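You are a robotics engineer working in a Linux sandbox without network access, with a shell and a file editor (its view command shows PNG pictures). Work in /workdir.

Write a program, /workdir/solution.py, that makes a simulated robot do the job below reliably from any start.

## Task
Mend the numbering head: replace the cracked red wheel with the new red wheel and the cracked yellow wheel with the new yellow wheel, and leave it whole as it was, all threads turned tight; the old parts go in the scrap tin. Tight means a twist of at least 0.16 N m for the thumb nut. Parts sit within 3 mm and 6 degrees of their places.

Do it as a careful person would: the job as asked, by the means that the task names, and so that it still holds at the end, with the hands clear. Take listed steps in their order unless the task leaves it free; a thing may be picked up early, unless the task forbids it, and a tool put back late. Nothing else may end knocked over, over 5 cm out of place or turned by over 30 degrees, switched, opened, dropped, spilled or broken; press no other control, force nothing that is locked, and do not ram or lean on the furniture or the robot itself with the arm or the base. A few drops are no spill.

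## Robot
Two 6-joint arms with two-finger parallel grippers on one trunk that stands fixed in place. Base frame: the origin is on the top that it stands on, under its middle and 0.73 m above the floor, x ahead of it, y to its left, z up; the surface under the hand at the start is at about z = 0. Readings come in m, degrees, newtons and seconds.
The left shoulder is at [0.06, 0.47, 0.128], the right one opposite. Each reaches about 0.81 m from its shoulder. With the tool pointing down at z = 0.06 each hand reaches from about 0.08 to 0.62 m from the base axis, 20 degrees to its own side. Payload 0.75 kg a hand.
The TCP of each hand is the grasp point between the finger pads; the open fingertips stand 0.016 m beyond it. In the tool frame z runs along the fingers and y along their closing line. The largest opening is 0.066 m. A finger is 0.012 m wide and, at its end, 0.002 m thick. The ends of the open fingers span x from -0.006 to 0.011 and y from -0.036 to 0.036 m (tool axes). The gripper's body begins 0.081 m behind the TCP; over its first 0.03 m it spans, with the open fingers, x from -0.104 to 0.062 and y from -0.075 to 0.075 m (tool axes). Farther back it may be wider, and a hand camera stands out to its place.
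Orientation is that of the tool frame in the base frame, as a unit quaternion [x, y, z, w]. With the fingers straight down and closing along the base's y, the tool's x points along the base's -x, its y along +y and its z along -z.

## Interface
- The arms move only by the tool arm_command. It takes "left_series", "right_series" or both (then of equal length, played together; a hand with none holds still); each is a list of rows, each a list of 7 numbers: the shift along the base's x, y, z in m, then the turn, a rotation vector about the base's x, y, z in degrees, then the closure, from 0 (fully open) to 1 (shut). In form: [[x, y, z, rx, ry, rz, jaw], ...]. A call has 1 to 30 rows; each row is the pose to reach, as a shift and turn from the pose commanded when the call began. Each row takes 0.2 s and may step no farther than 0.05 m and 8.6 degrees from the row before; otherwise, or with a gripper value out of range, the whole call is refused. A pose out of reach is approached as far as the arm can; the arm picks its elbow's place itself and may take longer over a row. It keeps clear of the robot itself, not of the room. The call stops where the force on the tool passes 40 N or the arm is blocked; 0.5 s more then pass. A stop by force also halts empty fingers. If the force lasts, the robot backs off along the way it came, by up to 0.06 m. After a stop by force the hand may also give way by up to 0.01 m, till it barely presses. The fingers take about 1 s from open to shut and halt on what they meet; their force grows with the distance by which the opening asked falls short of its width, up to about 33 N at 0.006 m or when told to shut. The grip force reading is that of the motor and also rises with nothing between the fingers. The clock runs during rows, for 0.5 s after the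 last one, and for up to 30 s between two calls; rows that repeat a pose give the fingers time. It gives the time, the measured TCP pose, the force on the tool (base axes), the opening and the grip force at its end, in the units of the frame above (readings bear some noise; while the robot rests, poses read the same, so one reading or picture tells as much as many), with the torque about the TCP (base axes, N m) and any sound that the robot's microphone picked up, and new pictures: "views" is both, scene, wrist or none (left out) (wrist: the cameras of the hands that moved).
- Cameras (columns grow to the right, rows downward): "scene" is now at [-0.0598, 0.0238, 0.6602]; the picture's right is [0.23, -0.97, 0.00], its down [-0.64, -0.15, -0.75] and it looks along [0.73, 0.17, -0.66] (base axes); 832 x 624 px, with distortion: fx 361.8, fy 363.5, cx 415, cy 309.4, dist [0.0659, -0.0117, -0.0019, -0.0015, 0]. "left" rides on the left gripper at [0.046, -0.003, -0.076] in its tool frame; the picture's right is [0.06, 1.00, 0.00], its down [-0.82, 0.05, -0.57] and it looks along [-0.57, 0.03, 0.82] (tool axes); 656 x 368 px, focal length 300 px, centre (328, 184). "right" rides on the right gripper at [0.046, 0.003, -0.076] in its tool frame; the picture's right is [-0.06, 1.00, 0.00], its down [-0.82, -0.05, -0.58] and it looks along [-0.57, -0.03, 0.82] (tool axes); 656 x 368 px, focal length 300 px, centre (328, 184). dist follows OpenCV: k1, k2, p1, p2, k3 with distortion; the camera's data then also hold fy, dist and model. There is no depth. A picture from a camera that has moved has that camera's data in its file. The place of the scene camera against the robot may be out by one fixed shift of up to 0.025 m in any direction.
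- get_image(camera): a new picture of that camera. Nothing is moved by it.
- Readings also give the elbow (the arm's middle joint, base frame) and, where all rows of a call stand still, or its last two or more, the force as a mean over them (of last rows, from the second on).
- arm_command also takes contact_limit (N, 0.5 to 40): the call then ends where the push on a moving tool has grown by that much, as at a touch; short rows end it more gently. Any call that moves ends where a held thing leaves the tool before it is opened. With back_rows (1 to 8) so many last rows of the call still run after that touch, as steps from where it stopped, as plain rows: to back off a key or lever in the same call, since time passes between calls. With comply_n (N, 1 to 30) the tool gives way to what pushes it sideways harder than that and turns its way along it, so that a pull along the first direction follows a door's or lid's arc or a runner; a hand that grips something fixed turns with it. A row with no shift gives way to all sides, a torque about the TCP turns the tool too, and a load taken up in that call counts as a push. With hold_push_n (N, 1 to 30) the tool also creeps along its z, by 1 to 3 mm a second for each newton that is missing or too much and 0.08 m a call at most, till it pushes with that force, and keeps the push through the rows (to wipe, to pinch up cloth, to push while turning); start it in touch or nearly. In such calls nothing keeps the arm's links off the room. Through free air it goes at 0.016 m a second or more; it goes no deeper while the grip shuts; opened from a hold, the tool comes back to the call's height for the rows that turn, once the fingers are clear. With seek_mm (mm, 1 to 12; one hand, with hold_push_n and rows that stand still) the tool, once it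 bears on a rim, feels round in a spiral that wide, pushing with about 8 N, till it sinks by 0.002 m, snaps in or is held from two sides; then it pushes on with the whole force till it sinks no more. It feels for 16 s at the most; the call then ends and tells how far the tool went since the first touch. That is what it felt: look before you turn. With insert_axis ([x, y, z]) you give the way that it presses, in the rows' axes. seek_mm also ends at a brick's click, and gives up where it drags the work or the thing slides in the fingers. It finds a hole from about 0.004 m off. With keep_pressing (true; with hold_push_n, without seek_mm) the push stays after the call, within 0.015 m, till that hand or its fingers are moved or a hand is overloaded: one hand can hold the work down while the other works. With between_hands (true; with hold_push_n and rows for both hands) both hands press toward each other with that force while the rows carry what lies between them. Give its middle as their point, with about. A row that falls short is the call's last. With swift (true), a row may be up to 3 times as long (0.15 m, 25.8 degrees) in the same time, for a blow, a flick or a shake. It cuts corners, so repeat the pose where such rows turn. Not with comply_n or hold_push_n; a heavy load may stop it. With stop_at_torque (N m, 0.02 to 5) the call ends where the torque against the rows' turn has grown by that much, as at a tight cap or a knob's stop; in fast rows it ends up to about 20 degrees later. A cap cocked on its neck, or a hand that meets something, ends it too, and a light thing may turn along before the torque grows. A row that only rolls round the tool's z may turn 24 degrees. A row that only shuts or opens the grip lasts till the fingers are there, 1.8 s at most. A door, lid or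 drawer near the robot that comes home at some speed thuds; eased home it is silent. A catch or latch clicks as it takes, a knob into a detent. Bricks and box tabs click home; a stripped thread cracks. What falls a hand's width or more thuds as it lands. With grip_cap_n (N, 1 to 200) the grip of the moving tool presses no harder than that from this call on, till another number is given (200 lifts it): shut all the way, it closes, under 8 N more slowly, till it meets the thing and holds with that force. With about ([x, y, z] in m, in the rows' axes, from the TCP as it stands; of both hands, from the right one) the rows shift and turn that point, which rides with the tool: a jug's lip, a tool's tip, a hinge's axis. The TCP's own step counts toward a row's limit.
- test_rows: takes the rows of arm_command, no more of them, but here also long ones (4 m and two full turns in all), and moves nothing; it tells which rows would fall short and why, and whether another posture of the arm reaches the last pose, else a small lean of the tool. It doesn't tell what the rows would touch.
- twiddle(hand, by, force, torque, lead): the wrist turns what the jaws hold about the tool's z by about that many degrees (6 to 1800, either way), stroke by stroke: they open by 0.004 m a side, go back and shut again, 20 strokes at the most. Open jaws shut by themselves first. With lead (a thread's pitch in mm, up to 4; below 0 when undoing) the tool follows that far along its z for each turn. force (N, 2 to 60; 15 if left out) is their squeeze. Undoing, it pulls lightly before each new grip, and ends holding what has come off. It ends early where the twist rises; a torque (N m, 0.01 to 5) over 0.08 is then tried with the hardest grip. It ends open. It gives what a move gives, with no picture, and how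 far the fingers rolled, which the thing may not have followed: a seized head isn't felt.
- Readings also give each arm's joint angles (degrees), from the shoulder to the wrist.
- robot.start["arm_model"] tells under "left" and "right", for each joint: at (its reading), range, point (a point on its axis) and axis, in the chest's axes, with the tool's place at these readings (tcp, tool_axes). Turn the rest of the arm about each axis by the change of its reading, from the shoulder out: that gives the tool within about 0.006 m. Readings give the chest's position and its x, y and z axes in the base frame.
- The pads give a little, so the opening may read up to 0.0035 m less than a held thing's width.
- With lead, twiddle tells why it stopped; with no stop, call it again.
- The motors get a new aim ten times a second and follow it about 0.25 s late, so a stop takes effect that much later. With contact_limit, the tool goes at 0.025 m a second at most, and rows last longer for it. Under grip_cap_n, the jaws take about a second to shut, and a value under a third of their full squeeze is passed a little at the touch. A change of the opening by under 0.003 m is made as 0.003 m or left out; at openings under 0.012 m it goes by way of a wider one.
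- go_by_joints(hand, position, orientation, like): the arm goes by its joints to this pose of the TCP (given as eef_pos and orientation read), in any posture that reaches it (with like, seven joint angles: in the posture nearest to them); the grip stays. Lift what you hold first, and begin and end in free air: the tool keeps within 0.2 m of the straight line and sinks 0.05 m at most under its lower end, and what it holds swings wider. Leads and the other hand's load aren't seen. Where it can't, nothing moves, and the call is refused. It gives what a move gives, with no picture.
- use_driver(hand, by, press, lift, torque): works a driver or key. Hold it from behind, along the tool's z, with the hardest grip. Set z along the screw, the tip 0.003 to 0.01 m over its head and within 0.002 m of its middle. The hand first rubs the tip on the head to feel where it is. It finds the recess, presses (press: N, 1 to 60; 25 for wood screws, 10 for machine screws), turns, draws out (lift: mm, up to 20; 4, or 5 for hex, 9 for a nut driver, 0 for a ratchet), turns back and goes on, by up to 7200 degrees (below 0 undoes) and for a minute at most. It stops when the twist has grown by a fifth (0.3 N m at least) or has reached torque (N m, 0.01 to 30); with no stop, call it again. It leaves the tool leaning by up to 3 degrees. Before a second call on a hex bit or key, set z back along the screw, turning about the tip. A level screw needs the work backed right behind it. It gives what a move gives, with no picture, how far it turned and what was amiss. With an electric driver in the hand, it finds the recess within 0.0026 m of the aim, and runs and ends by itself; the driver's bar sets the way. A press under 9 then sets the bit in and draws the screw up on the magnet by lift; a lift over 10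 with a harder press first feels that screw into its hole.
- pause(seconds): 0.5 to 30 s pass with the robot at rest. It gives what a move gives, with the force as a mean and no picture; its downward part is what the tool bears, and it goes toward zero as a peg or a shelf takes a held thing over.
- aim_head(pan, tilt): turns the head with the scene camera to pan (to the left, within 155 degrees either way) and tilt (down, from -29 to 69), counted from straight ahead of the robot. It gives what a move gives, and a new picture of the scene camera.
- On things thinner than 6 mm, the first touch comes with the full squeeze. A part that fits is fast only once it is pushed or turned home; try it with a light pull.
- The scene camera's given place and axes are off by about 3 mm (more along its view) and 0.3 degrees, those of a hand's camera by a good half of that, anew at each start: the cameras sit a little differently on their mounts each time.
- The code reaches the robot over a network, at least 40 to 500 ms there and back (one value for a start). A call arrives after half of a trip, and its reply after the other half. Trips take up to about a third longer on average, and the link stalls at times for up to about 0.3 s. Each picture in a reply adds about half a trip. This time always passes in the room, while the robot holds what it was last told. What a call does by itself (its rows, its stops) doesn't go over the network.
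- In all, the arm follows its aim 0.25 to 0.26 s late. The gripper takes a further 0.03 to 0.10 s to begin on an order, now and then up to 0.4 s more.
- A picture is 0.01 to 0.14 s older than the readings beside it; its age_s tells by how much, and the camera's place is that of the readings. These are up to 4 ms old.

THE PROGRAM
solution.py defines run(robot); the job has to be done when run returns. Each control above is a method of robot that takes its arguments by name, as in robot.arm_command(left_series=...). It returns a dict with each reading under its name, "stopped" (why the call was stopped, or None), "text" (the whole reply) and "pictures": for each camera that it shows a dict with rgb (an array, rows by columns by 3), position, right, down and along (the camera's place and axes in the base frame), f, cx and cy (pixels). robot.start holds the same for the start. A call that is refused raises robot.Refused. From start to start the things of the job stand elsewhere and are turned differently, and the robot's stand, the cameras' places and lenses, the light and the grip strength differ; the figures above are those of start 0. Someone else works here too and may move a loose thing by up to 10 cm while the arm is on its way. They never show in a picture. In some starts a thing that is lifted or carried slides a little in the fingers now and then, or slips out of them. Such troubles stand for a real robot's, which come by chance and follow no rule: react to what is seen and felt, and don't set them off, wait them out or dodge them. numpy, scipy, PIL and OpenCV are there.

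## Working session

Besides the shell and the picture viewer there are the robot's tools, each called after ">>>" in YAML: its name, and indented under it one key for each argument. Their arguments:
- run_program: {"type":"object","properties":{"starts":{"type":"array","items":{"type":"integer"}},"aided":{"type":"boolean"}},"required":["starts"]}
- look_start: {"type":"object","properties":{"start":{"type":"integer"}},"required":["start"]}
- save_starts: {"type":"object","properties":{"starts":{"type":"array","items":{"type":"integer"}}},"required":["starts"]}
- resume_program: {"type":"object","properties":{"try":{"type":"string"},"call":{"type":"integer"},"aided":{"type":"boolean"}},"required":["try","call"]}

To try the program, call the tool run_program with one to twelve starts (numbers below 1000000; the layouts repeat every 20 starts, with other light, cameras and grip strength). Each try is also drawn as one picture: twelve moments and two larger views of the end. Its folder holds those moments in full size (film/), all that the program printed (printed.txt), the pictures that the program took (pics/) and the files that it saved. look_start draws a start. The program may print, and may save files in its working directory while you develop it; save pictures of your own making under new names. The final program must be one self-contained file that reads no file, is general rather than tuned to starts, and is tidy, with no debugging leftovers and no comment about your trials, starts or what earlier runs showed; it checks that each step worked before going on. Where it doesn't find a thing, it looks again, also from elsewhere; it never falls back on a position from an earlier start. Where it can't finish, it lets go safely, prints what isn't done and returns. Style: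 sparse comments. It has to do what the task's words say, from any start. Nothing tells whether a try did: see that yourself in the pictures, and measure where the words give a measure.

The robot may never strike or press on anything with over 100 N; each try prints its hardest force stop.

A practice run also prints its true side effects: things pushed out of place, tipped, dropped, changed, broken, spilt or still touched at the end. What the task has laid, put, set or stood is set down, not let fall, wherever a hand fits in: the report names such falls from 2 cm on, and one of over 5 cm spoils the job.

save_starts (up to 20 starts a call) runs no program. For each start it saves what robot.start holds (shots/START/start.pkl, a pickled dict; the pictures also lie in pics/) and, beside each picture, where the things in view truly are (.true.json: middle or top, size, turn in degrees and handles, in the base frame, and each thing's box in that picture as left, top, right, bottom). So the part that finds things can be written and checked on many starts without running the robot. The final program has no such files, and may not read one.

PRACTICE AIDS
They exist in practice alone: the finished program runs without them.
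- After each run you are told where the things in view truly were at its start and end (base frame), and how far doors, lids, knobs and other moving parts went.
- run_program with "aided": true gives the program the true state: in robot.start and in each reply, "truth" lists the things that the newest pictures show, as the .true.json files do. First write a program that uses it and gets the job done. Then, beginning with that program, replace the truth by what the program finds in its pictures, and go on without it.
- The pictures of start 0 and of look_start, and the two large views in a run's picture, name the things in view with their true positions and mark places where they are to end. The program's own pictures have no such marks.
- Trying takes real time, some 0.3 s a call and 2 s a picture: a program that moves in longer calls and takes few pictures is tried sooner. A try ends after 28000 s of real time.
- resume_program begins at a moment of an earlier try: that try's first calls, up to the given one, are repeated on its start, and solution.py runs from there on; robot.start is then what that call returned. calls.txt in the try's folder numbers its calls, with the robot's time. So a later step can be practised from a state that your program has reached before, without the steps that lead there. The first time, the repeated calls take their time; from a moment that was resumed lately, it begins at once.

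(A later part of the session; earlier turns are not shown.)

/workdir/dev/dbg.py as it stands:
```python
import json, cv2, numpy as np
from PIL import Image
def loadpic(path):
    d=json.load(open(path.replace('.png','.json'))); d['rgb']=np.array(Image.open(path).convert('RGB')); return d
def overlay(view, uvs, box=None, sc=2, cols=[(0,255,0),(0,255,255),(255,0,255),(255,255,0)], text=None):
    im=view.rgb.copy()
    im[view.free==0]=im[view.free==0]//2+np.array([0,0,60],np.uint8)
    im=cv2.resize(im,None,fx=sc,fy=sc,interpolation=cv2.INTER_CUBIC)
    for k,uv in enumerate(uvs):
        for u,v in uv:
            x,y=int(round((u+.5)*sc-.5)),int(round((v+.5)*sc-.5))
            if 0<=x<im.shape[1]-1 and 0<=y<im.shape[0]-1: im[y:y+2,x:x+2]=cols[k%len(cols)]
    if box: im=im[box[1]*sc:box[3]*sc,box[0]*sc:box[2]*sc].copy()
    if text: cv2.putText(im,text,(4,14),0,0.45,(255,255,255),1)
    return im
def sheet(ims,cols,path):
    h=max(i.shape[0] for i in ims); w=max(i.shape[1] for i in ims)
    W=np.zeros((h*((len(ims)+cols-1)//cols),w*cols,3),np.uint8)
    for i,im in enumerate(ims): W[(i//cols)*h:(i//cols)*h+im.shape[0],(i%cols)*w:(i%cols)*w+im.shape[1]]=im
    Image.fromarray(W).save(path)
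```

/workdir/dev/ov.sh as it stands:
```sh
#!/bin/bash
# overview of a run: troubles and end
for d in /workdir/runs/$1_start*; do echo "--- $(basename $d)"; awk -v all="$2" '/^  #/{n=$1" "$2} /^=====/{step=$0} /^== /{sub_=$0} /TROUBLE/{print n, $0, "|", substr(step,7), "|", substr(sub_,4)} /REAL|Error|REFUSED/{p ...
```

```bash
cd /workdir && dev/ov.sh 016; cat dev/lg.py dev/tr.py dev/vs.py dev/lib.py; nproc
```

```text
--- 016_start0
#162 215 TROUBLE the cracked yellow wheel is not where it was | scrap the cracked yellow wheel | grasp cracked yellow wheel right 54
#271 336 TROUBLE something is in the way of the cracked red wheel | scrap the cracked red wheel | scrap cracked red wheel
#313 389 TROUBLE something is in the way of the cracked red wheel | scrap the cracked red wheel | scrap cracked red wheel
#397 536 TROUBLE the red wheel does not go down the shaft | put on the red wheel | bring red wheel
#456 670 TROUBLE the red wheel does not go down the shaft | put on the red wheel | bring red wheel
#517 784 TROUBLE the red wheel does not go down the shaft | put on the red wheel | bring red wheel
#581 908 TROUBLE the red wheel does not go down the shaft | put on the red wheel | bring red wheel
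#856 1270 REAL 3058.998 CPU 34.847 09:39:13
--- 016_start10
#615 930 REAL 2190.874 CPU 19.059 09:25:59
--- 016_start11
#190 226 TROUBLE the cracked yellow wheel slipped from the fingers | take off the cracked yellow wheel | put aside cracked yellow wheel
#329 371 TROUBLE the red wheel slipped from the fingers | put on the red wheel | bring red wheel
#608 718 REAL 1958.123 CPU 22.585 09:20:50
--- 016_start12
#30 44 TROUBLE the thumb nut is not on the shaft | take off the thumb nut | grasp thumb nut left -113.749
#51 69 TROUBLE the thumb nut is not on the shaft | take off the thumb nut | grasp thumb nut left -113.987
#88 115 TROUBLE the thumb nut is not on the shaft | take off the thumb nut | grasp thumb nut left -113.979
#125 160 TROUBLE the thumb nut is not on the shaft | take off the thumb nut | grasp thumb nut left -114.195
#606 735 REAL 1893.259 CPU 22.968 09:20:56
--- 016_start13
#145 222 TROUBLE the end plate slipped from the fingers | take off the end plate | grasp end plate left 180
#199 292 TROUBLE something is in the way of the cracked yellow wheel | take off the cracked yellow wheel | put aside cracked yellow wheel
#206 304 TROUBLE something is in the way of the left hand | take off the cracked yellow wheel | put aside cracked yellow wheel
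#213 314 TROUBLE something is in the way of the left hand | take off the cracked yellow wheel | put aside cracked yellow wheel
#221 326 TROUBLE something is in the way of the left hand | take off the cracked yellow wheel | put aside cracked yellow wheel
#228 336 TROUBLE something is in the way of the left hand | take off the cracked yellow wheel | put aside cracked yellow wheel
#236 347 TROUBLE something is in the way of the left hand | take off the cracked yellow wheel | put aside cracked yellow wheel
#243 357 TROUBLE something is in the way of the left hand | take off the cracked yellow wheel | put aside cracked yellow wheel
#251 368 TROUBLE something is in the way of the left hand | take off the cracked yellow wheel | put aside cracked yellow wheel
#251 368     if _N['bad'] > BUDGET: raise RuntimeError('budget')
#251 368 RuntimeError: budget
#251 368 REAL 1017.028 CPU 10.626 09:05:09
--- 016_start14
#399 468 TROUBLE the yellow wheel does not sit right | put on the yellow wheel | bring yellow wheel
#420 487 TROUBLE the yellow wheel does not sit right | put on the yellow wheel | grasp yellow wheel left 18
#438 504 TROUBLE the yellow wheel does not sit right | put on the yellow wheel | grasp yellow wheel left 18
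#470 612 TROUBLE the yellow wheel does not go down the shaft | put on the yellow wheel | grasp yellow wheel left 18
#477 620 TROUBLE something is in the way of the left hand | put on the yellow wheel | put aside yellow wheel
#499 644 REAL 1917.909 CPU 20.155 09:21:26
--- 016_start15
#133 164 TROUBLE something is in the way of the end plate | take off the end plate | put aside end plate
#143 176 TROUBLE something is in the way of the end plate | take off the end plate | put aside end plate
#149 182 TROUBLE the end plate slipped from the fingers | take off the end plate | put aside end plate
#159 193 TROUBLE the end plate is not on the shaft | take off the end plate | grasp end plate left 0
#170 203 TROUBLE the end plate is not on the shaft | take off the end plate | grasp end plate left 0
#174 207 REAL 619.127 CPU 10.032 08:58:32
--- 016_start16
#541 643 REAL 1748.305 CPU 17.404 09:15:55
--- 016_start17
#398 430 TROUBLE the blue wheel does not sit right | put on the blue wheel | bring blue wheel
#515 587 TROUBLE something is in the way of the left hand | tighten the thumb nut | bring thumb nut
#542 615 TROUBLE the thumb nut slipped from the fingers | tighten the thumb nut | bring thumb nut
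#567 638 TROUBLE something is in the way of the left hand | tighten the thumb nut | bring thumb nut
#577 649 TROUBLE something is in the way of the thumb nut | tighten the thumb nut | put aside thumb nut
#587 660 TROUBLE something is in the way of the thumb nut | tighten the thumb nut | put aside thumb nut
#597 671 TROUBLE something is in the way of the thumb nut | tighten the thumb nut | put aside thumb nut
#607 682 TROUBLE something is in the way of the thumb nut | tighten the thumb nut | put aside thumb nut
#617 693 TROUBLE something is in the way of the thumb nut | tighten the thumb nut | put aside thumb nut
#617 693     if _N['bad'] > BUDGET: raise RuntimeError('budget')
#617 693 RuntimeError: budget
#617 693 REAL 1731.365 CPU 24.161 09:15:55
--- 016_start18
#19 30 TROUBLE the thumb nut is not on the shaft | take off the thumb nut | grasp thumb nut left -134.089
#27 39 TROUBLE the thumb nut is not on the shaft | take off the thumb nut | grasp thumb nut left -134.271
#46 63 TROUBLE the thumb nut is not on the shaft | take off the thumb nut | grasp thumb nut left -134.566
#53 71 TROUBLE the thumb nut is not on the shaft | take off the thumb nut | grasp thumb nut left -134.155
#60 79 TROUBLE the thumb nut is not on the shaft | take off the thumb nut | grasp thumb nut left -134.148
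#64 84 REAL 155.245 CPU 10.019 08:49:32
--- 016_start19
#31 52 TROUBLE the thumb nut is not on the shaft | take off the thumb nut | grasp thumb nut left -113.947
#38 61 TROUBLE the thumb nut is not on the shaft | take off the thumb nut | grasp thumb nut left -113.35
#59 92 TROUBLE the thumb nut is not on the shaft | take off the thumb nut | grasp thumb nut left -114.167
#80 122 TROUBLE the thumb nut is not on the shaft | take off the thumb nut | grasp thumb nut left -113.7
#100 151 TROUBLE the thumb nut is not on the shaft | take off the thumb nut | grasp thumb nut left -113.683
#104 157 REAL 342.794 CPU 10.773 08:55:09
--- 016_start9
#607 759 REAL 2037.313 CPU 20.188 09:20:55
import sys,re
f=sys.argv[1]; a=int(sys.argv[2]) if len(sys.argv)>2 else 0; b=int(sys.argv[3]) if len(sys.argv)>3 else 10**9
n=0; out=[]
for l in open(f'runs/{f}/log.txt'):
    m=re.match(r'\s+#(\d+)',l)
    if m: n=int(m.group(1))
    if not a<=n<=b: continue
    l=l.rstrip()
    if 'aim-read' in l and out: out[-1]+=' A'+re.sub(r'\s+',' ',l.split('aim-read')[1]); continue
    l=re.sub(r'(?<![\d.])-?0\.0(?!\d)','0',l).replace(', ',' ').replace("'","")
    l=re.sub(r'\s+',' ',l); l=re.sub(r'\{stopped in.*','',l)
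    out.append(l)
print('\n'.join(x[:230] for x in out))
import sys,pickle,glob
def metas(f):
    f=open(f,'rb'); out=[]
    while True:
        try: out.append(pickle.load(f))
        except EOFError: return out
run,a,b=sys.argv[1],int(sys.argv[2]),int(sys.argv[3]); names=sys.argv[4:]
last=None
for f in sorted(glob.glob(f'/workdir/runs/{run}/v/*.pkl')):
    n=int(f[-8:-4])
    if a<=n<=b:
        t={x['name']:x for x in metas(f)[0]['truth'] if 'tilt' in x}
        s=' | '.join('%s y%d t%d'%(' '.join('%d'%round(c*1000) for c in t[k]['centre']),t[k]['yaw'],t[k]['tilt']) if k in t else '-' for k in names)
        if s!=last: print(n,s)
        last=s
import sys,pickle,cv2,numpy as np
sys.path.insert(0,'/workdir/dev')
from dbg import sheet
def metas(run,n):
    f=open(f'/workdir/runs/{run}/v/{n:04d}.pkl','rb'); out=[]
    while True:
        try: out.append(pickle.load(f))
        except EOFError: return out
def draw(run,n,box=None,sc=2):
    im=cv2.imread(f'/workdir/runs/{run}/v/{n:04d}.png')[...,::-1]
    im=(255*(im/255)**0.75).astype(np.uint8)
    im=cv2.resize(im,None,fx=sc,fy=sc,interpolation=cv2.INTER_CUBIC)
    txt=f'{run} {n}'
    for k,m in enumerate(metas(run,n)):
        if 'q' in m: txt+=' q%.2f'%m['q']
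        for u,v in m.get('uv',[]):
            x,y=int(round((u+.5)*sc-.5)),int(round((v+.5)*sc-.5))
            if 0<=x<im.shape[1]-1 and 0<=y<im.shape[0]-1: im[y:y+(2 if sc>1 else 1),x:x+(2 if sc>1 else 1)]=[(0,255,0),(0,255,255),(255,0,255),(255,255,0)][k%4]
    if box: im=im[int(box[1]*sc):int(box[3]*sc),int(box[0]*sc):int(box[2]*sc)].copy()
    cv2.putText(im,txt,(4,14),0,0.45,(255,255,255),1)
    return im
if __name__=='__main__':
    sc=float(sys.argv[1]); cols=int(sys.argv[2]); box=None if sys.argv[3]=='-' else list(map(int,sys.argv[3].split(',')))
    ims=[]
    for a in sys.argv[4:]:
        if a.isdigit(): ims.append(draw(run,int(a),box,sc))
        else: run=a
    sheet(ims,cols,'/workdir/pics/m.png')
import sys,pickle,glob,json,os,time
sys.path.insert(0,'/workdir/dev')
from dbg import sheet
for _f in sorted(glob.glob('/workdir/src/[a-y]_*.py')): exec(compile(open(_f).read(),_f,'exec'))
np.set_printoptions(precision=2,suppress=True,linewidth=200)
def log(*a): pass
def trace(*a,**k): pass
def keep(*a,**k): pass
def tell(*a): pass
def show(T): return None if T is None else [round(float(v),1) for v in (*T[:3,3]*1000,*np.degrees(T[:2,2]),heading(T if T[2,2]>0 else T[:3,:3]@DOWN))]
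def metas(run,n):
    f=open(f'/workdir/runs/{run}/v/{n:04d}.pkl','rb'); out=[]
    while True:
        try: out.append(pickle.load(f))
        except EOFError: return out
def load(run,n,m):
    v=View(dict(m['pic'],rgb=cv2.imread(f'/workdir/runs/{run}/v/{n:04d}.png')[...,::-1].copy()))
    v.free=cv2.imdecode(m['free'],0); v.T=m['T']; v.n=n; v.run=run; return v
def records(pat):
    for d in sorted(glob.glob('/workdir/runs/'+pat)):
        run=os.path.basename(d)
        for f in sorted(glob.glob(d+'/v/*.pkl')):
            n=int(f[-8:-4])
            for m in metas(run,n): yield run,n,m
def truth(run): return pickle.load(open(f'/workdir/runs/{run}/truth.pkl','rb'))
def things(k,c='scene'): return {t['name']:t for t in json.load(open(f'/workdir/shots/{k}/pics/000_{c}.true.json'))['things'] if 'tilt' in t}
def draw(v,items=(),text='',sc=1,box=None):
    im=cv2.resize((255*(v.rgb/255)**0.75).astype(np.uint8),None,fx=sc,fy=sc,interpolation=cv2.INTER_CUBIC)
    for k,it in enumerate(items):
        uv=it if isinstance(it,np.ndarray) else outline(v,*it)[1]
        for u,w in uv[v.is_free(uv)]:
            x,y=int(round((u+.5)*sc-.5)),int(round((w+.5)*sc-.5)); d=2 if sc>1 else 1
            im[y:y+d,x:x+d]=[(0,255,0),(0,255,255),(255,0,255),(255,255,0)][k%4]
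    if box is not None:
        b=(np.array(box)*sc).astype(int).clip(0); im=im[b[1]:b[3],b[0]:b[2]].copy()
    cv2.putText(im,text,(4,14),0,0.45,(255,255,255),1); return im
def save(ims,cols): sheet(ims,cols,'/workdir/pics/m.png')
2
```

```bash
cd /workdir && python dev/lg.py 016_start0 355 400 | cut -c1-200; python dev/tr.py 016_start0 225 660 "white wheel" "red wheel" "cracked red wheel" "cracked yellow wheel" "service block"
```

```text
 #355 445 L (9r [71.6 -308.9 -97.9 8.7 0.2 -43.6]) > p [351.0 160.0 172.8] z [4.3 2.7] y-24.0 F [-1.7 1.4 -0.4] T0.04 w66.0/0 A [-0.22 3.05 1.42] [-1.17 -4.57 -1. ]
 places red wheel [(0.87 [366.8 148.0]) (0.17 [480.9 92.7]) (0.12 [483.2 112.7]) (0.07 [477.3 65.6])]
 see 356 red wheel q0.81 [366.6 147.5 11.1 0.4 -0.2 25.1]
 #357 446 L (2r [-62.4 32.5 4.8 -4.2 -0.6 -6.1]) > p [291.2 189.7 176.9] z [5.1 -2.1] y-30.0 F [1.5 -1.0 -0.2] T0.02 w66.0/0 A [-2.79 5.87 2.12] [-1.58 -4.36 -0.6 ]
 #358 448 L (3r [-2.6 2.8 -90.8 -0.3 0.3 0.1]) > p [288.3 190.0 94.7] z [5.6 -3.1] y-30.4 F [0.4 0.3 0.8] T0.00 w66.0/0 A [-2.46 8.39 -6.45] [-0.91 -3.62 -0.07]
 see 359 red wheel q0.78 [372.1 149.0 5.5 3.3 -1.0 -83.0]
 digits 0.873 0.227
 grip 18 room 0.027
== grasp red wheel left 18
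 #360 450 L (4r [0 0 90.9 0 0 0]) > p [284.9 192.0 172.4] z [4.2 -1.7] y-30.5 F [0.6 0.7 -2.1] T0.04 w58.0/0 A [0.94 6.39 6.75] [-2.25 -5.04 -0.04]
 #361 451 L (2r [0 0 0 5.5 -2.4 -33.8]) > p [286.8 193.6 177.3] z [5.6 -0.4] y-63.8 F [-1.2 1.4 -1.8] T0.05 w58.0/0 A [-0.96 4.79 1.85] [-3.47 -3.66 -1.23]
 #362 452 L (3r [79.8 -46.1 0.3 -1.9 0.7 -1.1]) > p [362.7 145.9 179.1] z [5.1 -2.5] y-65.6 F [-2.3 0.9 -0.5] T0.02 w58.0/0 A [2.94 6.38 0.35] [-3.53 -3.35 -0.37]
 #363 453 L (4r [3.3 1.4 -93.1 0.3 0.1 0.6]) > p [367.9 144.6 91.4] z [5.2 -3.1] y-65.6 F [-0.3 0.3 1.1] T-0.03 w58.0/0 A [ 1.07 9.04 -5.02] [-2.56 -3.12 0.33]
 see 364 red wheel q0.78 [371.5 146.7 13.5 2.3 -0.6 -83.2]
 crack 0
 #365 455 L (2r [3.2 1.7 -37.9 0.9 0.2 0.4]) > p [371.8 147.6 52.5] z [5.1 -2.2] y-65.1 F [0.6 -0.2 0] T-0.03 w58.0/0 A [ 0.39 7.77 -4.07] [-2.5 -3.07 0.12]
 see 366 red wheel q0.72 [374.9 145.9 13.4 3.7 -1.0 -83.8]
 crack 0
 #367 456 L (1r [2.9 -1.6 -17.2 0.3 0.1 -0.6]) > p [374.6 146.1 34.1] z [5.2 -1.7] y-65.3 F [-0.1 -0.4 1.5] T0.01 w58.0/0 A [ 0.53 7.69 -2.84] [-2.78 -2.94 -0.28]
 #368 458 L (2r [0 0 0 0 0 0]) > p [375.1 146.3 33.6] z [5.3 -1.9] y-65.6 F [0 0 4.0] T0.05 w39.3/26 {grip_cap_n: 28} A [ 0.03 7.49 -2.34] [-2.58 -2.8 -0.01]
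 taken [0.5 0 -20.2 0.1 0 -18.0]
== bring red wheel
 #369 460 L (6r [0 0 152.0 0 0 0]) > p [374.9 146.0 170.2] z [3.9 -0.5] y-65.6 F [-0.2 0.5 -1.1] T0.03 w39.3/26 A [ 0.23 7.79 13.06] [-4.02 -4.19 -0.06]
 #370 461 L (5r [-122.2 -143.7 7.4 -0.9 -1.3 -8.3]) > p [252.7 5.7 187.2] z [5.5 -2.4] y-73.9 F [-2.5 4.3 -0.8] T-0.03 w39.3/26 A [0.21 4.35 3.45] [-4.19 -3.13 -0.06]
 held [2.8 0.3 -23.6 0.2 0.1 -19.6] loose q0.73 [1.1 -0.5 -21.5 3.4 3.6 -18.5]
 see 371 held red wheel q0.73 [253.1 4.9 165.7 2.9 -3.5 -92.4]
 see 371 head q0.66 [336.3 31.1 7.8 -0.4 -1.6 -90.7]
 #372 463 L (3r [85.1 23.1 -9.6 -3.5 -2.9 0.5]) > p [339.5 24.7 179.8] z [8.8 -6.3] y-72.8 F [0.8 -0.7 1.3] T0.00 w39.3/26 A [-1.46 8.42 1.25] [-3.6 -2.8 -0.52]
 #373 464 L (1r [-1.4 3.5 -23.3 1.1 -0.1 -0.3]) > p [337.7 29.1 152.6] z [8.4 -5.2] y-73.2 F [1.5 -2.3 0.5] T0.02 w39.3/26 A [-1.08 7.48 5.13] [-3.74 -3.31 -0.64]
 held [2.6 0.2 -23.2 0.1 0.1 -19.3] loose q0.73 [1.1 -0.6 -21.4 3.0 4.0 -18.1]
 see 374 held red wheel q0.73 [338.8 27.0 131.3 0.8 0.6 -91.4]
 #375 465 L (1r [0.1 -0.4 -10.2 0.5 -0.7 -0.4]) > p [340.0 30.3 145.9] z [9.2 -4.8] y-73.7 F [1.0 -1.5 1.2] T-0.02 w39.3/26 A [-3.24 5.83 1.64] [-3.75 -3.08 -0.67]
 #376 466 L (1r [-1.8 -1.5 -3.8 0.1 0.1 0]) > p [337.9 28.1 143.1] z [9.4 -5.0] y-74.0 F [0.2 -1.2 1.3] T-0.04 w39.3/26 A [-2.95 6.57 0.61] [-3.54 -2.81 -0.36]
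 #377 467 L (1r [0 0.3 -4.0 0.1 0.1 0.2]) > p [337.7 28.0 140.4] z [9.4 -5.1] y-74.1 F [1.2 -1.1 0.5] T0.01 w39.3/26 A [-2.77 6.95 -0.69] [-3.29 -2.66 -0.1 ]
 rel [0.7 -0.1 106.5 -0.4 -0.3 -0.4] level 111.583 seat 44.0
 #378 468 L (1r [0.1 0.3 -4.0 0.2 0.2 0.2]) > p [337.6 28.6 138.0] z [9.4 -4.8] y-73.6 F [0.1 0.5 0.2] T0.04 w39.3/26 A [-2.57 6.7 -2.29] [-3.38 -2.59 -0.42]
 rel [0 -0.2 104.1 -0.1 -0.2 0.1] level 109.056 seat 44.0
 #379 469 L (1r [0.2 0 -4.0 0 0.1 -0.1]) > p [337.3 28.4 135.6] z [9.2 -4.8] y-73.7 F [0.1 -0.7 2.5] T0.03 w39.3/27 A [-2.1 6.88 -3.89] [-3.33 -2.62 -0.37]
 rel [0.2 -0.5 101.7 -0.1 -0.1 0] level 106.537 seat 44.0
 #380 470 L (1r [0 0 -4.0 0 0 0]) > p [337.4 28.2 135.5] z [9.4 -5.0] y-73.6 F [-1.1 0.7 10.5] T-0.01 w39.3/26 A [-2.2 7.08 -7.79] [-3.05 -2.47 -0.45]
 rel [0.5 -0.4 101.6 -0.3 -0.2 0.1] level 106.444 seat 44.0
 #381 486 L (4r [0 0 0 0 0 0]) > p [337.7 24.0 134.8] z [9.3 -4.8] y-73.5 F [-0.7 1.1 6.9] T0.01 w39.3/26 {hold_push_n: 6 seek_mm: 3} {the left tool went since the first touch: [0.0004 -0.004 -0.0005]
 #382 487 L (1r [0 0 -4.0 0.1 0.1 -0.1]) > p [337.8 23.9 134.8] z [9.3 -4.8] y-73.5 F [-2.2 3.2 10.5] T0.06 w39.3/26 A [ -2.6 11.38 -11.09] [-3.13 -2.41 -0.62]
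 rel [4.7 0.2 100.9 -0.1 -0.2 0.2] level 105.704 seat 44.0
 #383 504 L (4r [0 0 0 0 0 0]) > p [334.7 26.2 133.8] z [9.7 -5.3] y-73.7 F [-1.1 1.7 7.2] T-0.07 w39.3/26 {hold_push_n: 6 seek_mm: 3} {the left tool went since the first touch: [-0.0032 0.0024 -0.000
 #384 505 L (1r [0 0 -4.0 0.3 0.3 0]) > p [334.7 26.3 133.8] z [9.7 -5.4] y-73.4 F [0.3 -1.0 10.4] T-0.02 w39.3/26 A [ 0.5 8.98 -14.09] [-2.31 -1.81 -0.67]
 rel [2.6 -2.9 99.9 -0.6 -0.5 0.3] level 104.684 seat 44.0
 #385 518 L (4r [0 0 0 0 0 0]) > p [322.7 24.6 132.4] z [9.3 -4.5] y-73.5 F [-0.8 1.6 7.1] T0.09 w39.3/26 {hold_push_n: 6 seek_mm: 4.5} {the left tool went since the first touch: [-0.0117 -0.0017 -0.0
 #386 519 L (1r [0 0 -4.0 -0.1 0.1 -0.1]) > p [322.4 25.1 131.3] z [9.4 -4.9] y-73.6 F [0.6 -0.1 7.9] T0.04 w39.1/26 A [ 12.8 10.18 -15.59] [-2.93 -1.92 -0.64]
 rel [4.0 -15.2 97.4 -0.1 -0.4 0.1] level 102.04 seat 44.0
 #387 524 L (4r [0 0 0 0 0 0]) > p [319.9 26.4 106.7] z [6.0 -4.4] y-73.8 F [-0.4 0.6 4.5] T0.05 w39.1/26 {hold_push_n: 6 seek_mm: 4.5} stopped in row 4 (left hand): it sank and bears again or is held
 #388 525 L (3r [0 0 -14.0 -0.3 -1.5 0.1]) > p [320.1 26.1 106.1] z [7.8 -5.1] y-73.5 F [-3.9 5.5 10.2] T0.20 w39.1/26 A [ -0.2 0.3 -13.4] [ 0.51 0.2 -0.2 ]
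 rel [3.2 -18.2 72.1 -0.3 1.3 0.2] level 75.6 seat 44.0
 #389 529 L (4r [0 0 0 0 0 0]) > p [320.6 28.0 100.3] z [7.5 -5.2] y-74.0 F [-2.3 3.8 6.5] T0.02 w39.1/26 {hold_push_n: 6 seek_mm: 6} stopped in row 4 (left hand): it sank and bears again or is held f
 #390 530 L (3r [0 0 -14.0 0.2 -0.8 0.2]) > p [321.0 29.6 92.9] z [8.3 -5.1] y-73.6 F [-2.6 3.5 7.8] T0.12 w39.1/26 A [-0.4 -1.6 -6.6] [ 0.09 0. -0.24]
 rel [-0.4 -17.2 59.0 -0.3 0.8 0.1] level 61.78 seat 44.0
 #391 531 L (1r [0 0 8.0 0 0 0]) > p [320.1 31.1 92.6] z [8.2 -4.7] y-73.6 F [-1.1 2.4 -0.6] T0.02 w39.1/26 A [ 0.5 -3.1 1.7] [-0.3 -0.14 -0.26]
 #392 532 L (1r [0.3 -0.5 8.0 0 0 0]) > p [320.8 30.3 98.4] z [8.2 -4.5] y-73.5 F [-0.9 2.2 -1.1] T0.04 w39.1/26 A [ 0.1 -2.8 3.9] [-0.45 -0.16 -0.36]
 #393 533 L (1r [0.1 -0.2 8.0 0 0 0]) > p [320.9 30.6 102.8] z [8.0 -4.2] y-73.4 F [-0.9 1.1 -0.9] T0.04 w39.1/26 A [ 0.07 -3.33 7.5 ] [-0.75 -0.37 -0.44]
 #394 534 L (1r [0 -0.3 14.0 0 0 0]) > p [321.0 30.4 112.6] z [7.8 -3.7] y-73.5 F [0.3 -0.2 -2.0] T0.00 w39.1/26 A [ 0. -3.47 11.7 ] [-1.3 -0.53 -0.39]
 #395 534 L (1r [0 -0.3 14.0 0 0 0]) > p [321.5 29.5 125.2] z [7.7 -3.6] y-73.4 F [0.2 -0.5 -1.1] T-0.02 w39.1/26 A [-0.5 -2.83 13.1 ] [-1.36 -0.63 -0.55]
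 #396 535 L (1r [-0.2 0 14.0 0 0 0]) > p [322.1 28.6 139.0] z [7.7 -3.6] y-73.4 F [0.9 -0.8 -1.4] T0.02 w39.1/26 A [-1.27 -1.9 13.3 ] [-1.36 -0.63 -0.55]
 #397 536 L (1r [-0.4 0.3 14.0 0 0 0]) > p [322.1 27.8 153.1] z [7.7 -3.6] y-73.5 F [0.5 0.1 -1.9] T0.02 w39.1/25 A [-1.63 -0.77 13.2 ] [-1.37 -0.62 -0.39]
TROUBLE the red wheel does not go down the shaft
 #398 537 L (2r [0 0 0 0 0 0]) > p [322.0 27.9 153.5] z [7.7 -3.6] y-73.5 F [-0.2 0.2 -1.5] T0.00 w39.1/26 A [-1.53 -0.87 12.8 ] [-1.37 -0.62 -0.39]
== put aside red wheel
 #399 538 L (2r [0 0 32.1 0 0 0]) > p [322.7 26.7 189.8] z [7.8 -4.0] y-73.5 F [-0.7 1.7 -1.2] T0.04 w39.1/26 A [-2.23 0.33 8.6 ] [-0.98 -0.49 -0.36]
 #400 540 L (2r [46.4 37.2 -12.2 -0.5 4.2 13.4]) > p [369.2 61.9 188.5] z [5.9 -4.0] y-60.5 F [0.4 -0.7 0.7] T-0.05 w39.1/26 A [-2.36 2.3 -2.31] [0. 0.79 0.26]
 held [-0.6 -0.1 -17.4 0 0 -18.5] loose q0.80 [3.2 -0.5 -19.4 -13.2 2.2 -19.2]
 see 401 held red wheel q0.80 [370.7 58.4 169.2 -5.7 14.0 -79.8]
 bare 401 0 0.871
226 350 26 47 y-95 t0 | 379 148 18 y-86 t0 | 350 26 60 y-95 t0 | 388 -193 22 y-149 t0 | 350 26 63 y-95 t0
242 350 26 47 y-95 t0 | 379 148 18 y-86 t0 | 165 -47 168 y-88 t1 | 388 -193 22 y-149 t0 | 350 26 63 y-95 t0
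252 350 26 47 y-95 t0 | 379 148 18 y-86 t0 | 254 -72 18 y-88 t0 | 388 -193 22 y-149 t0 | 350 26 63 y-95 t0
262 350 26 47 y-95 t0 | 379 148 18 y-86 t0 | 299 -142 169 y-112 t0 | 388 -193 22 y-149 t0 | 350 26 63 y-95 t0
266 350 26 47 y-95 t0 | 379 148 18 y-86 t0 | 390 -159 67 y-113 t1 | 388 -193 22 y-149 t0 | 350 26 63 y-95 t0
275 350 26 47 y-95 t0 | 379 148 18 y-86 t0 | 364 -125 172 y-97 t5 | 388 -192 22 y-149 t0 | 350 26 63 y-95 t0
286 350 26 47 y-95 t0 | 379 148 18 y-86 t0 | 272 -144 18 y-97 t0 | 388 -192 22 y-149 t0 | 350 26 63 y-95 t0
302 350 26 47 y-95 t0 | 379 148 18 y-86 t0 | 298 -144 173 y-112 t1 | 388 -192 22 y-149 t0 | 350 26 63 y-95 t0
306 350 26 47 y-95 t0 | 379 148 18 y-86 t0 | 388 -156 65 y-111 t4 | 388 -192 22 y-149 t0 | 350 26 63 y-95 t0
317 350 26 47 y-95 t0 | 379 148 18 y-86 t0 | 362 -124 165 y-97 t4 | 389 -192 22 y-149 t0 | 350 26 63 y-95 t0
327 350 26 47 y-95 t0 | 379 148 18 y-86 t0 | 270 -145 18 y-97 t0 | 389 -192 22 y-149 t0 | 350 26 63 y-95 t0
342 350 26 47 y-95 t0 | 379 148 18 y-86 t0 | 298 -145 171 y-112 t1 | 389 -192 22 y-149 t0 | 350 26 63 y-95 t0
345 350 26 47 y-95 t0 | 379 148 18 y-86 t0 | 389 -154 77 y-112 t1 | 389 -192 22 y-149 t0 | 350 26 63 y-95 t0
353 350 26 47 y-95 t0 | 379 148 18 y-86 t0 | 391 -156 28 y-113 t20 | 389 -192 22 y-149 t0 | 350 26 63 y-95 t0
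371 350 26 47 y-95 t0 | 258 9 173 y-93 t1 | 391 -156 28 y-113 t20 | 389 -192 22 y-149 t0 | 350 26 63 y-95 t0
374 350 26 47 y-95 t0 | 343 31 137 y-93 t4 | 391 -156 28 y-113 t20 | 389 -192 22 y-149 t0 | 350 26 63 y-95 t0
401 350 26 47 y-95 t0 | 373 64 175 y-82 t19 | 391 -155 28 y-113 t20 | 389 -192 22 y-149 t0 | 351 26 63 y-95 t0
410 350 26 47 y-95 t0 | 450 108 18 y-81 t0 | 391 -155 28 y-113 t20 | 389 -192 22 y-149 t0 | 351 26 63 y-95 t0
428 350 26 47 y-95 t0 | 260 5 161 y-93 t2 | 391 -155 28 y-113 t20 | 389 -192 22 y-149 t0 | 351 26 63 y-95 t0
433 350 26 47 y-95 t0 | 344 31 140 y-94 t5 | 391 -155 28 y-113 t20 | 389 -192 22 y-149 t0 | 351 26 63 y-95 t0
460 352 26 47 y-94 t0 | 376 62 157 y-79 t1 | 391 -155 28 y-114 t19 | 389 -193 22 y-149 t0 | 352 26 63 y-95 t0
471 352 26 47 y-94 t0 | 451 110 18 y-79 t0 | 391 -155 28 y-114 t19 | 389 -193 22 y-149 t0 | 352 26 63 y-95 t0
489 352 26 47 y-94 t0 | 257 5 161 y-94 t2 | 391 -155 28 y-114 t19 | 389 -193 22 y-149 t0 | 352 26 63 y-95 t0
493 352 26 47 y-94 t0 | 345 29 139 y-93 t5 | 391 -155 28 y-114 t19 | 389 -193 22 y-149 t0 | 352 26 63 y-95 t0
521 352 25 47 y-94 t0 | 373 65 172 y-81 t10 | 391 -155 28 y-114 t19 | 389 -193 22 y-149 t0 | 352 25 63 y-95 t0
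530 352 25 47 y-94 t0 | 451 113 18 y-79 t0 | 391 -155 28 y-114 t19 | 389 -193 22 y-149 t0 | 352 25 63 y-95 t0
548 352 25 47 y-94 t0 | 262 6 161 y-92 t2 | 391 -155 28 y-114 t19 | 389 -193 22 y-149 t0 | 352 25 63 y-95 t0
552 352 25 47 y-94 t0 | 345 28 139 y-93 t5 | 391 -155 28 y-114 t19 | 389 -193 22 y-149 t0 | 352 25 63 y-95 t0
585 352 24 47 y-95 t0 | 376 65 180 y-100 t64 | 392 -155 28 y-114 t19 | 390 -193 22 y-149 t0 | 352 25 63 y-95 t0
594 352 24 47 y-95 t0 | 461 96 18 y-67 t0 | 392 -155 28 y-114 t19 | 390 -193 22 y-149 t0 | 352 25 63 y-95 t0
615 352 24 47 y-95 t0 | 265 0 157 y-95 t5 | 392 -155 28 y-114 t19 | 390 -193 22 y-149 t0 | 352 25 63 y-95 t0
619 352 24 47 y-95 t0 | 353 24 141 y-95 t2 | 392 -155 28 y-114 t19 | 390 -193 22 y-149 t0 | 352 25 63 y-95 t0
636 353 24 47 y-95 t0 | 353 24 60 y-94 t0 | 392 -155 28 y-114 t19 | 390 -194 22 y-149 t0 | 352 24 63 y-95 t0
```

```bash
cd /workdir && grep -E "mount|GAUGE|  head |^==|see [0-9]+ head" runs/016_start0/log.txt | cut -c1-150 | sed -n 1,200p | awk 'NR<14 || NR>50' | head -150
```

```text
===== find the things
  see 3 head q0.51 [343.7, 36.2, 6.0, 0.0, 0.0, -95.0]
mount left [-2.54  0.21  2.13] 0.109
  see 8 head q0.79 [350.0, 20.6, 9.6, -0.7, 0.4, -93.8]
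    head [348.2, 21.7, 9.4, 0.0, 0.0, -93.8] skew [-0.31  0.71 -0.  ]
  see 10 head q0.76 [348.5, 21.4, 10.4, -0.1, 0.4, -93.9]
    head [348.3, 22.3, 10.4, 0.0, 0.0, -93.9] skew [-0.22  0.97  0.  ]
  see 12 head q0.79 [348.4, 22.1, 10.8, -0.3, 0.1, -93.1]
    head [347.7, 22.3, 10.8, 0.0, 0.0, -93.1] skew [-0.4   1.17  0.  ]
GAUGE 0.954 [ 0.17  0.27 -0.42]
===== take off the thumb nut
== grasp thumb nut left -120.117
  see 19 head q0.78 [348.3, 22.5, 12.0, -0.1, 0.1, -93.3]
== grasp cracked yellow wheel left 162
  see 131 head q0.80 [347.2, 21.9, 12.3, 0.1, -0.1, -93.8]
    head [347.4, 21.8, 12.3, 0.0, 0.0, -93.8] skew [-0.38  1.48  0.  ]
  see 133 head q0.81 [348.3, 21.6, 12.9, -0.0, -0.2, -93.7]
    head [348.3, 21.2, 12.9, 0.0, 0.0, -93.7] skew [-0.47  1.37 -0.  ]
  see 135 head q0.79 [348.1, 21.5, 11.9, 0.1, 0.0, -93.8]
    head [348.3, 21.5, 11.9, 0.0, 0.0, -93.8] skew [-0.4   1.33 -0.  ]
== put aside cracked yellow wheel
===== scrap the cracked yellow wheel
mount right [-1.06 -1.71  2.22] 0.274
== grasp cracked yellow wheel right 54
== grasp cracked yellow wheel right 54
== scrap cracked yellow wheel
===== take off the blue wheel
== grasp blue wheel left 162
  see 194 head q0.78 [347.9, 21.1, 12.6, -0.1, 0.1, -93.6]
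    head [347.6, 21.4, 12.6, 0.0, 0.0, -93.6] skew [-0.44  1.45 -0.  ]
  see 196 head q0.78 [347.5, 21.3, 12.0, 0.3, -0.1, -93.5]
    head [348.2, 21.1, 11.9, 0.0, 0.0, -93.5] skew [-0.29  1.25  0.  ]
  see 198 head q0.76 [348.6, 21.8, 12.1, -0.1, -0.0, -93.5]
    head [348.5, 21.8, 12.1, 0.0, 0.0, -93.5] skew [-0.34  1.28 -0.  ]
== put aside blue wheel
===== take off the cracked red wheel
== grasp cracked red wheel left 162
  see 222 head q0.79 [347.7, 21.3, 12.4, -0.1, 0.0, -93.9]
    head [347.3, 21.4, 12.4, 0.0, 0.0, -93.9] skew [-0.42  1.35 -0.  ]
  see 224 head q0.78 [348.1, 21.5, 11.9, 0.1, 0.0, -93.9]
    head [348.4, 21.6, 11.9, 0.0, 0.0, -93.9] skew [-0.34  1.32  0.  ]
  see 226 head q0.74 [348.6, 21.8, 11.7, -0.0, 0.2, -93.8]
    head [348.5, 22.1, 11.7, 0.0, 0.0, -93.8] skew [-0.3   1.44  0.  ]
== put aside cracked red wheel
===== scrap the cracked red wheel
== grasp cracked red wheel right 18
== scrap cracked red wheel
== put aside cracked red wheel
  see 286 head q0.67 [347.8, 22.4, 10.5, -2.9, 1.5, -93.7]
    head [339.6, 26.7, 10.7, 0.0, 0.0, -93.7] skew [-1.96  4.3  -0.01]
  see 287 head q0.77 [337.8, 27.3, 12.5, 3.2, -1.1, -93.7]
    head [346.5, 24.2, 12.2, 0.0, 0.0, -93.7] skew [0.09 1.66 0.02]
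== grasp cracked red wheel right 18
== scrap cracked red wheel
== put aside cracked red wheel
  see 327 head q0.66 [350.0, 22.6, 12.0, -4.5, 2.3, -92.1]
    head [337.5, 29.0, 12.0, 0.0, 0.0, -92.1] skew [-2.4   6.03 -0.02]
  see 328 head q0.70 [337.3, 29.1, 12.7, 0.7, -0.9, -91.9]
    head [339.3, 26.7, 12.6, 0.0, 0.0, -91.9] skew [-2.27  4.9  -0.04]
== grasp cracked red wheel right 18
== scrap cracked red wheel
===== put on the red wheel
== grasp red wheel left 18
== bring red wheel
  see 371 head q0.66 [336.3, 31.1, 7.8, -0.4, -1.6, -90.7]
== put aside red wheel
  see 410 head q0.66 [340.3, 24.8, 10.3, -2.7, 2.3, -92.6]
    head [332.6, 31.2, 10.6, 0.0, 0.0, -92.6] skew [-3.35  8.26 -0.02]
  see 411 head q0.73 [331.4, 31.8, 12.0, 3.0, -2.1, -92.3]
    head [339.9, 25.8, 11.7, 0.0, 0.0, -92.3] skew [-1.94  4.84 -0.01]
== grasp red wheel left 18
== bring red wheel
  see 428 head q0.74 [337.9, 30.4, 7.3, 1.7, -2.3, -93.8]
== put aside red wheel
  see 471 head q0.67 [341.8, 25.7, 11.3, -1.8, 0.6, -92.1]
    head [336.7, 27.6, 11.4, 0.0, 0.0, -92.1] skew [-3.08  6.32 -0.04]
  see 472 head q0.73 [336.2, 27.7, 12.1, 1.7, -0.8, -92.1]
    head [340.9, 25.3, 12.0, 0.0, 0.0, -92.1] skew [-2.12  4.74 -0.03]
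== grasp red wheel left 18
== bring red wheel
  see 489 head q0.75 [338.2, 29.6, 7.0, 2.0, -2.0, -93.6]
== put aside red wheel
  see 530 head q0.68 [341.4, 24.4, 11.9, -1.3, 0.9, -91.8]
    head [337.8, 26.8, 12.0, 0.0, 0.0, -91.8] skew [-2.72  6.15 -0.03]
  see 531 head q0.73 [337.5, 26.9, 12.5, 1.1, -0.9, -91.8]
    head [340.7, 24.5, 12.4, 0.0, 0.0, -91.8] skew [-2.24  4.83 -0.03]
== grasp red wheel left 18
== bring red wheel
  see 548 head q0.74 [338.2, 29.2, 6.7, 1.9, -2.0, -93.3]
== put aside red wheel
  see 594 head q0.66 [341.4, 24.1, 11.3, -1.2, 0.5, -92.0]
    head [338.1, 25.3, 11.4, 0.0, 0.0, -92.0] skew [-2.99  5.84 -0.04]
  see 595 head q0.76 [335.8, 25.7, 13.2, 4.8, -2.1, -93.3]
    head [349.0, 19.9, 13.3, 0.0, 0.0, -93.3] skew [-0.04  1.51 -0.01]
== grasp red wheel left 18
== bring red wheel
  see 615 head q0.75 [347.5, 22.0, 12.0, 0.1, -0.2, -93.6]
  see 636 head q0.71 [350.3, 20.2, 12.0, 0.4, 0.1, -93.5]
    head [350.9, 20.3, 12.0, 0.0, 0.0, -93.5] skew [ 0.2   1.42 -0.  ]
===== put on the blue wheel
== grasp blue wheel left 18
== bring blue wheel
  see 650 head q0.73 [348.5, 22.9, 11.6, 0.1, -0.5, -93.6]
  see 669 head q0.76 [350.2, 20.7, 11.2, 0.3, -0.2, -93.5]
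    head [350.7, 20.4, 11.2, 0.0, 0.0, -93.5] skew [ 0.29  1.2  -0.  ]
===== put on the yellow wheel
== grasp yellow wheel left -18
== bring yellow wheel
  see 689 head q0.71 [351.9, 21.8, 10.4, -0.4, -0.0, -94.0]
  see 712 head q0.77 [351.1, 20.3, 11.4, -0.2, -0.1, -93.3]
    head [350.7, 20.2, 11.4, 0.0, 0.0, -93.3] skew [ 0.15  1.23 -0.  ]
===== put on the end plate
== grasp end plate left 0
== bring end plate
  see 725 head q0.74 [350.2, 22.3, 10.4, -0.4, -0.2, -93.6]
  see 744 head q0.82 [350.8, 19.5, 11.6, 0.3, 0.2, -93.2]
    head [351.4, 19.9, 11.6, 0.0, 0.0, -93.2] skew [ 0.37  1.24 -0.  ]
===== tighten the thumb nut
== grasp thumb nut left -90
== bring thumb nut
  see 758 head q0.76 [352.4, 22.7, 11.3, -0.9, -0.4, -93.3]
== screw
== grasp thumb nut left 192.164
  see 778 head q0.76 [353.3, 19.3, 11.2, -0.8, 0.4, -93.2]
    head [351.3, 20.3, 11.2, 0.0, 0.0, -93.2] skew [ 0.06  1.77 -0.01]
  see 781 head q0.76 [352.0, 20.4, 12.0, -0.5, -0.4, -93.3]
    head [351.0, 19.6, 12.0, 0.0, 0.0, -93.3] skew [-0.36  1.73 -0.01]
== grasp thumb nut left 192.172
  see 791 head q0.77 [351.7, 19.1, 11.4, -0.6, 0.4, -93.3]
    head [350.2, 20.1, 11.4, 0.0, 0.0, -93.3] skew [-0.54  2.2  -0.01]
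  see 794 head q0.76 [349.9, 20.3, 12.3, 0.3, -0.3, -93.4]
    head [350.6, 19.5, 12.3, 0.0, 0.0, -93.4] skew [-0.48  1.88 -0.01]
== grasp thumb nut left 192.252
  see 807 head q0.77 [351.2, 19.1, 11.4, -0.4, 0.5, -93.2]
    head [350.2, 20.3, 11.4, 0.0, 0.0, -93.2] skew [-0.53  2.3  -0.01]
  see 809 head q0.76 [350.0, 20.6, 11.8, 0.4, -0.4, -93.3]
    head [350.9, 19.8, 11.8, 0.0, 0.0, -93.3] skew [-0.44  1.94 -0.01]
== grasp thumb nut left 192.15
  see 822 head q0.79 [351.6, 19.0, 11.8, -0.7, 0.2, -93.3]
    head [349.9, 19.6, 11.8, 0.0, 0.0, -93.3] skew [-0.78  2.33 -0.02]
  see 824 head q0.78 [349.6, 19.6, 12.5, 0.6, 0.0, -93.3]
    head [350.8, 19.6, 12.5, 0.0, 0.0, -93.3] skew [-0.44  2.13 -0.01]
== grasp thumb nut left 192.116
  see 836 head q0.77 [350.1, 18.0, 12.7, 0.4, 0.8, -93.3]
    head [351.0, 20.1, 12.7, 0.0, 0.0, -93.3] skew [ 0.08  2.46 -0.  ]
  see 838 head q0.80 [351.0, 20.9, 11.6, -0.2, -0.6, -93.2]
    head [350.7, 19.7, 11.6, 0.0, 0.0, -93.2] skew [-0.23  2.18 -0.01]
  #847 1259 L ('26r', [0.0, 0.0, 0.0, 2.3, -4.1, -155.7]) > p [351.1, 19.1, 124.2] z [1.4, 0.4] y178.4 F [0.8, -0.5, 3.2] T-0.20 w25.8/33 {'hold_push_
  see 853 head q0.77 [349.8, 21.0, 11.5, 0.8, -0.7, -93.3]
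    head [351.8, 19.4, 11.4, 0.0, 0.0, -93.3] skew [-0.01  1.44 -0.  ]
```

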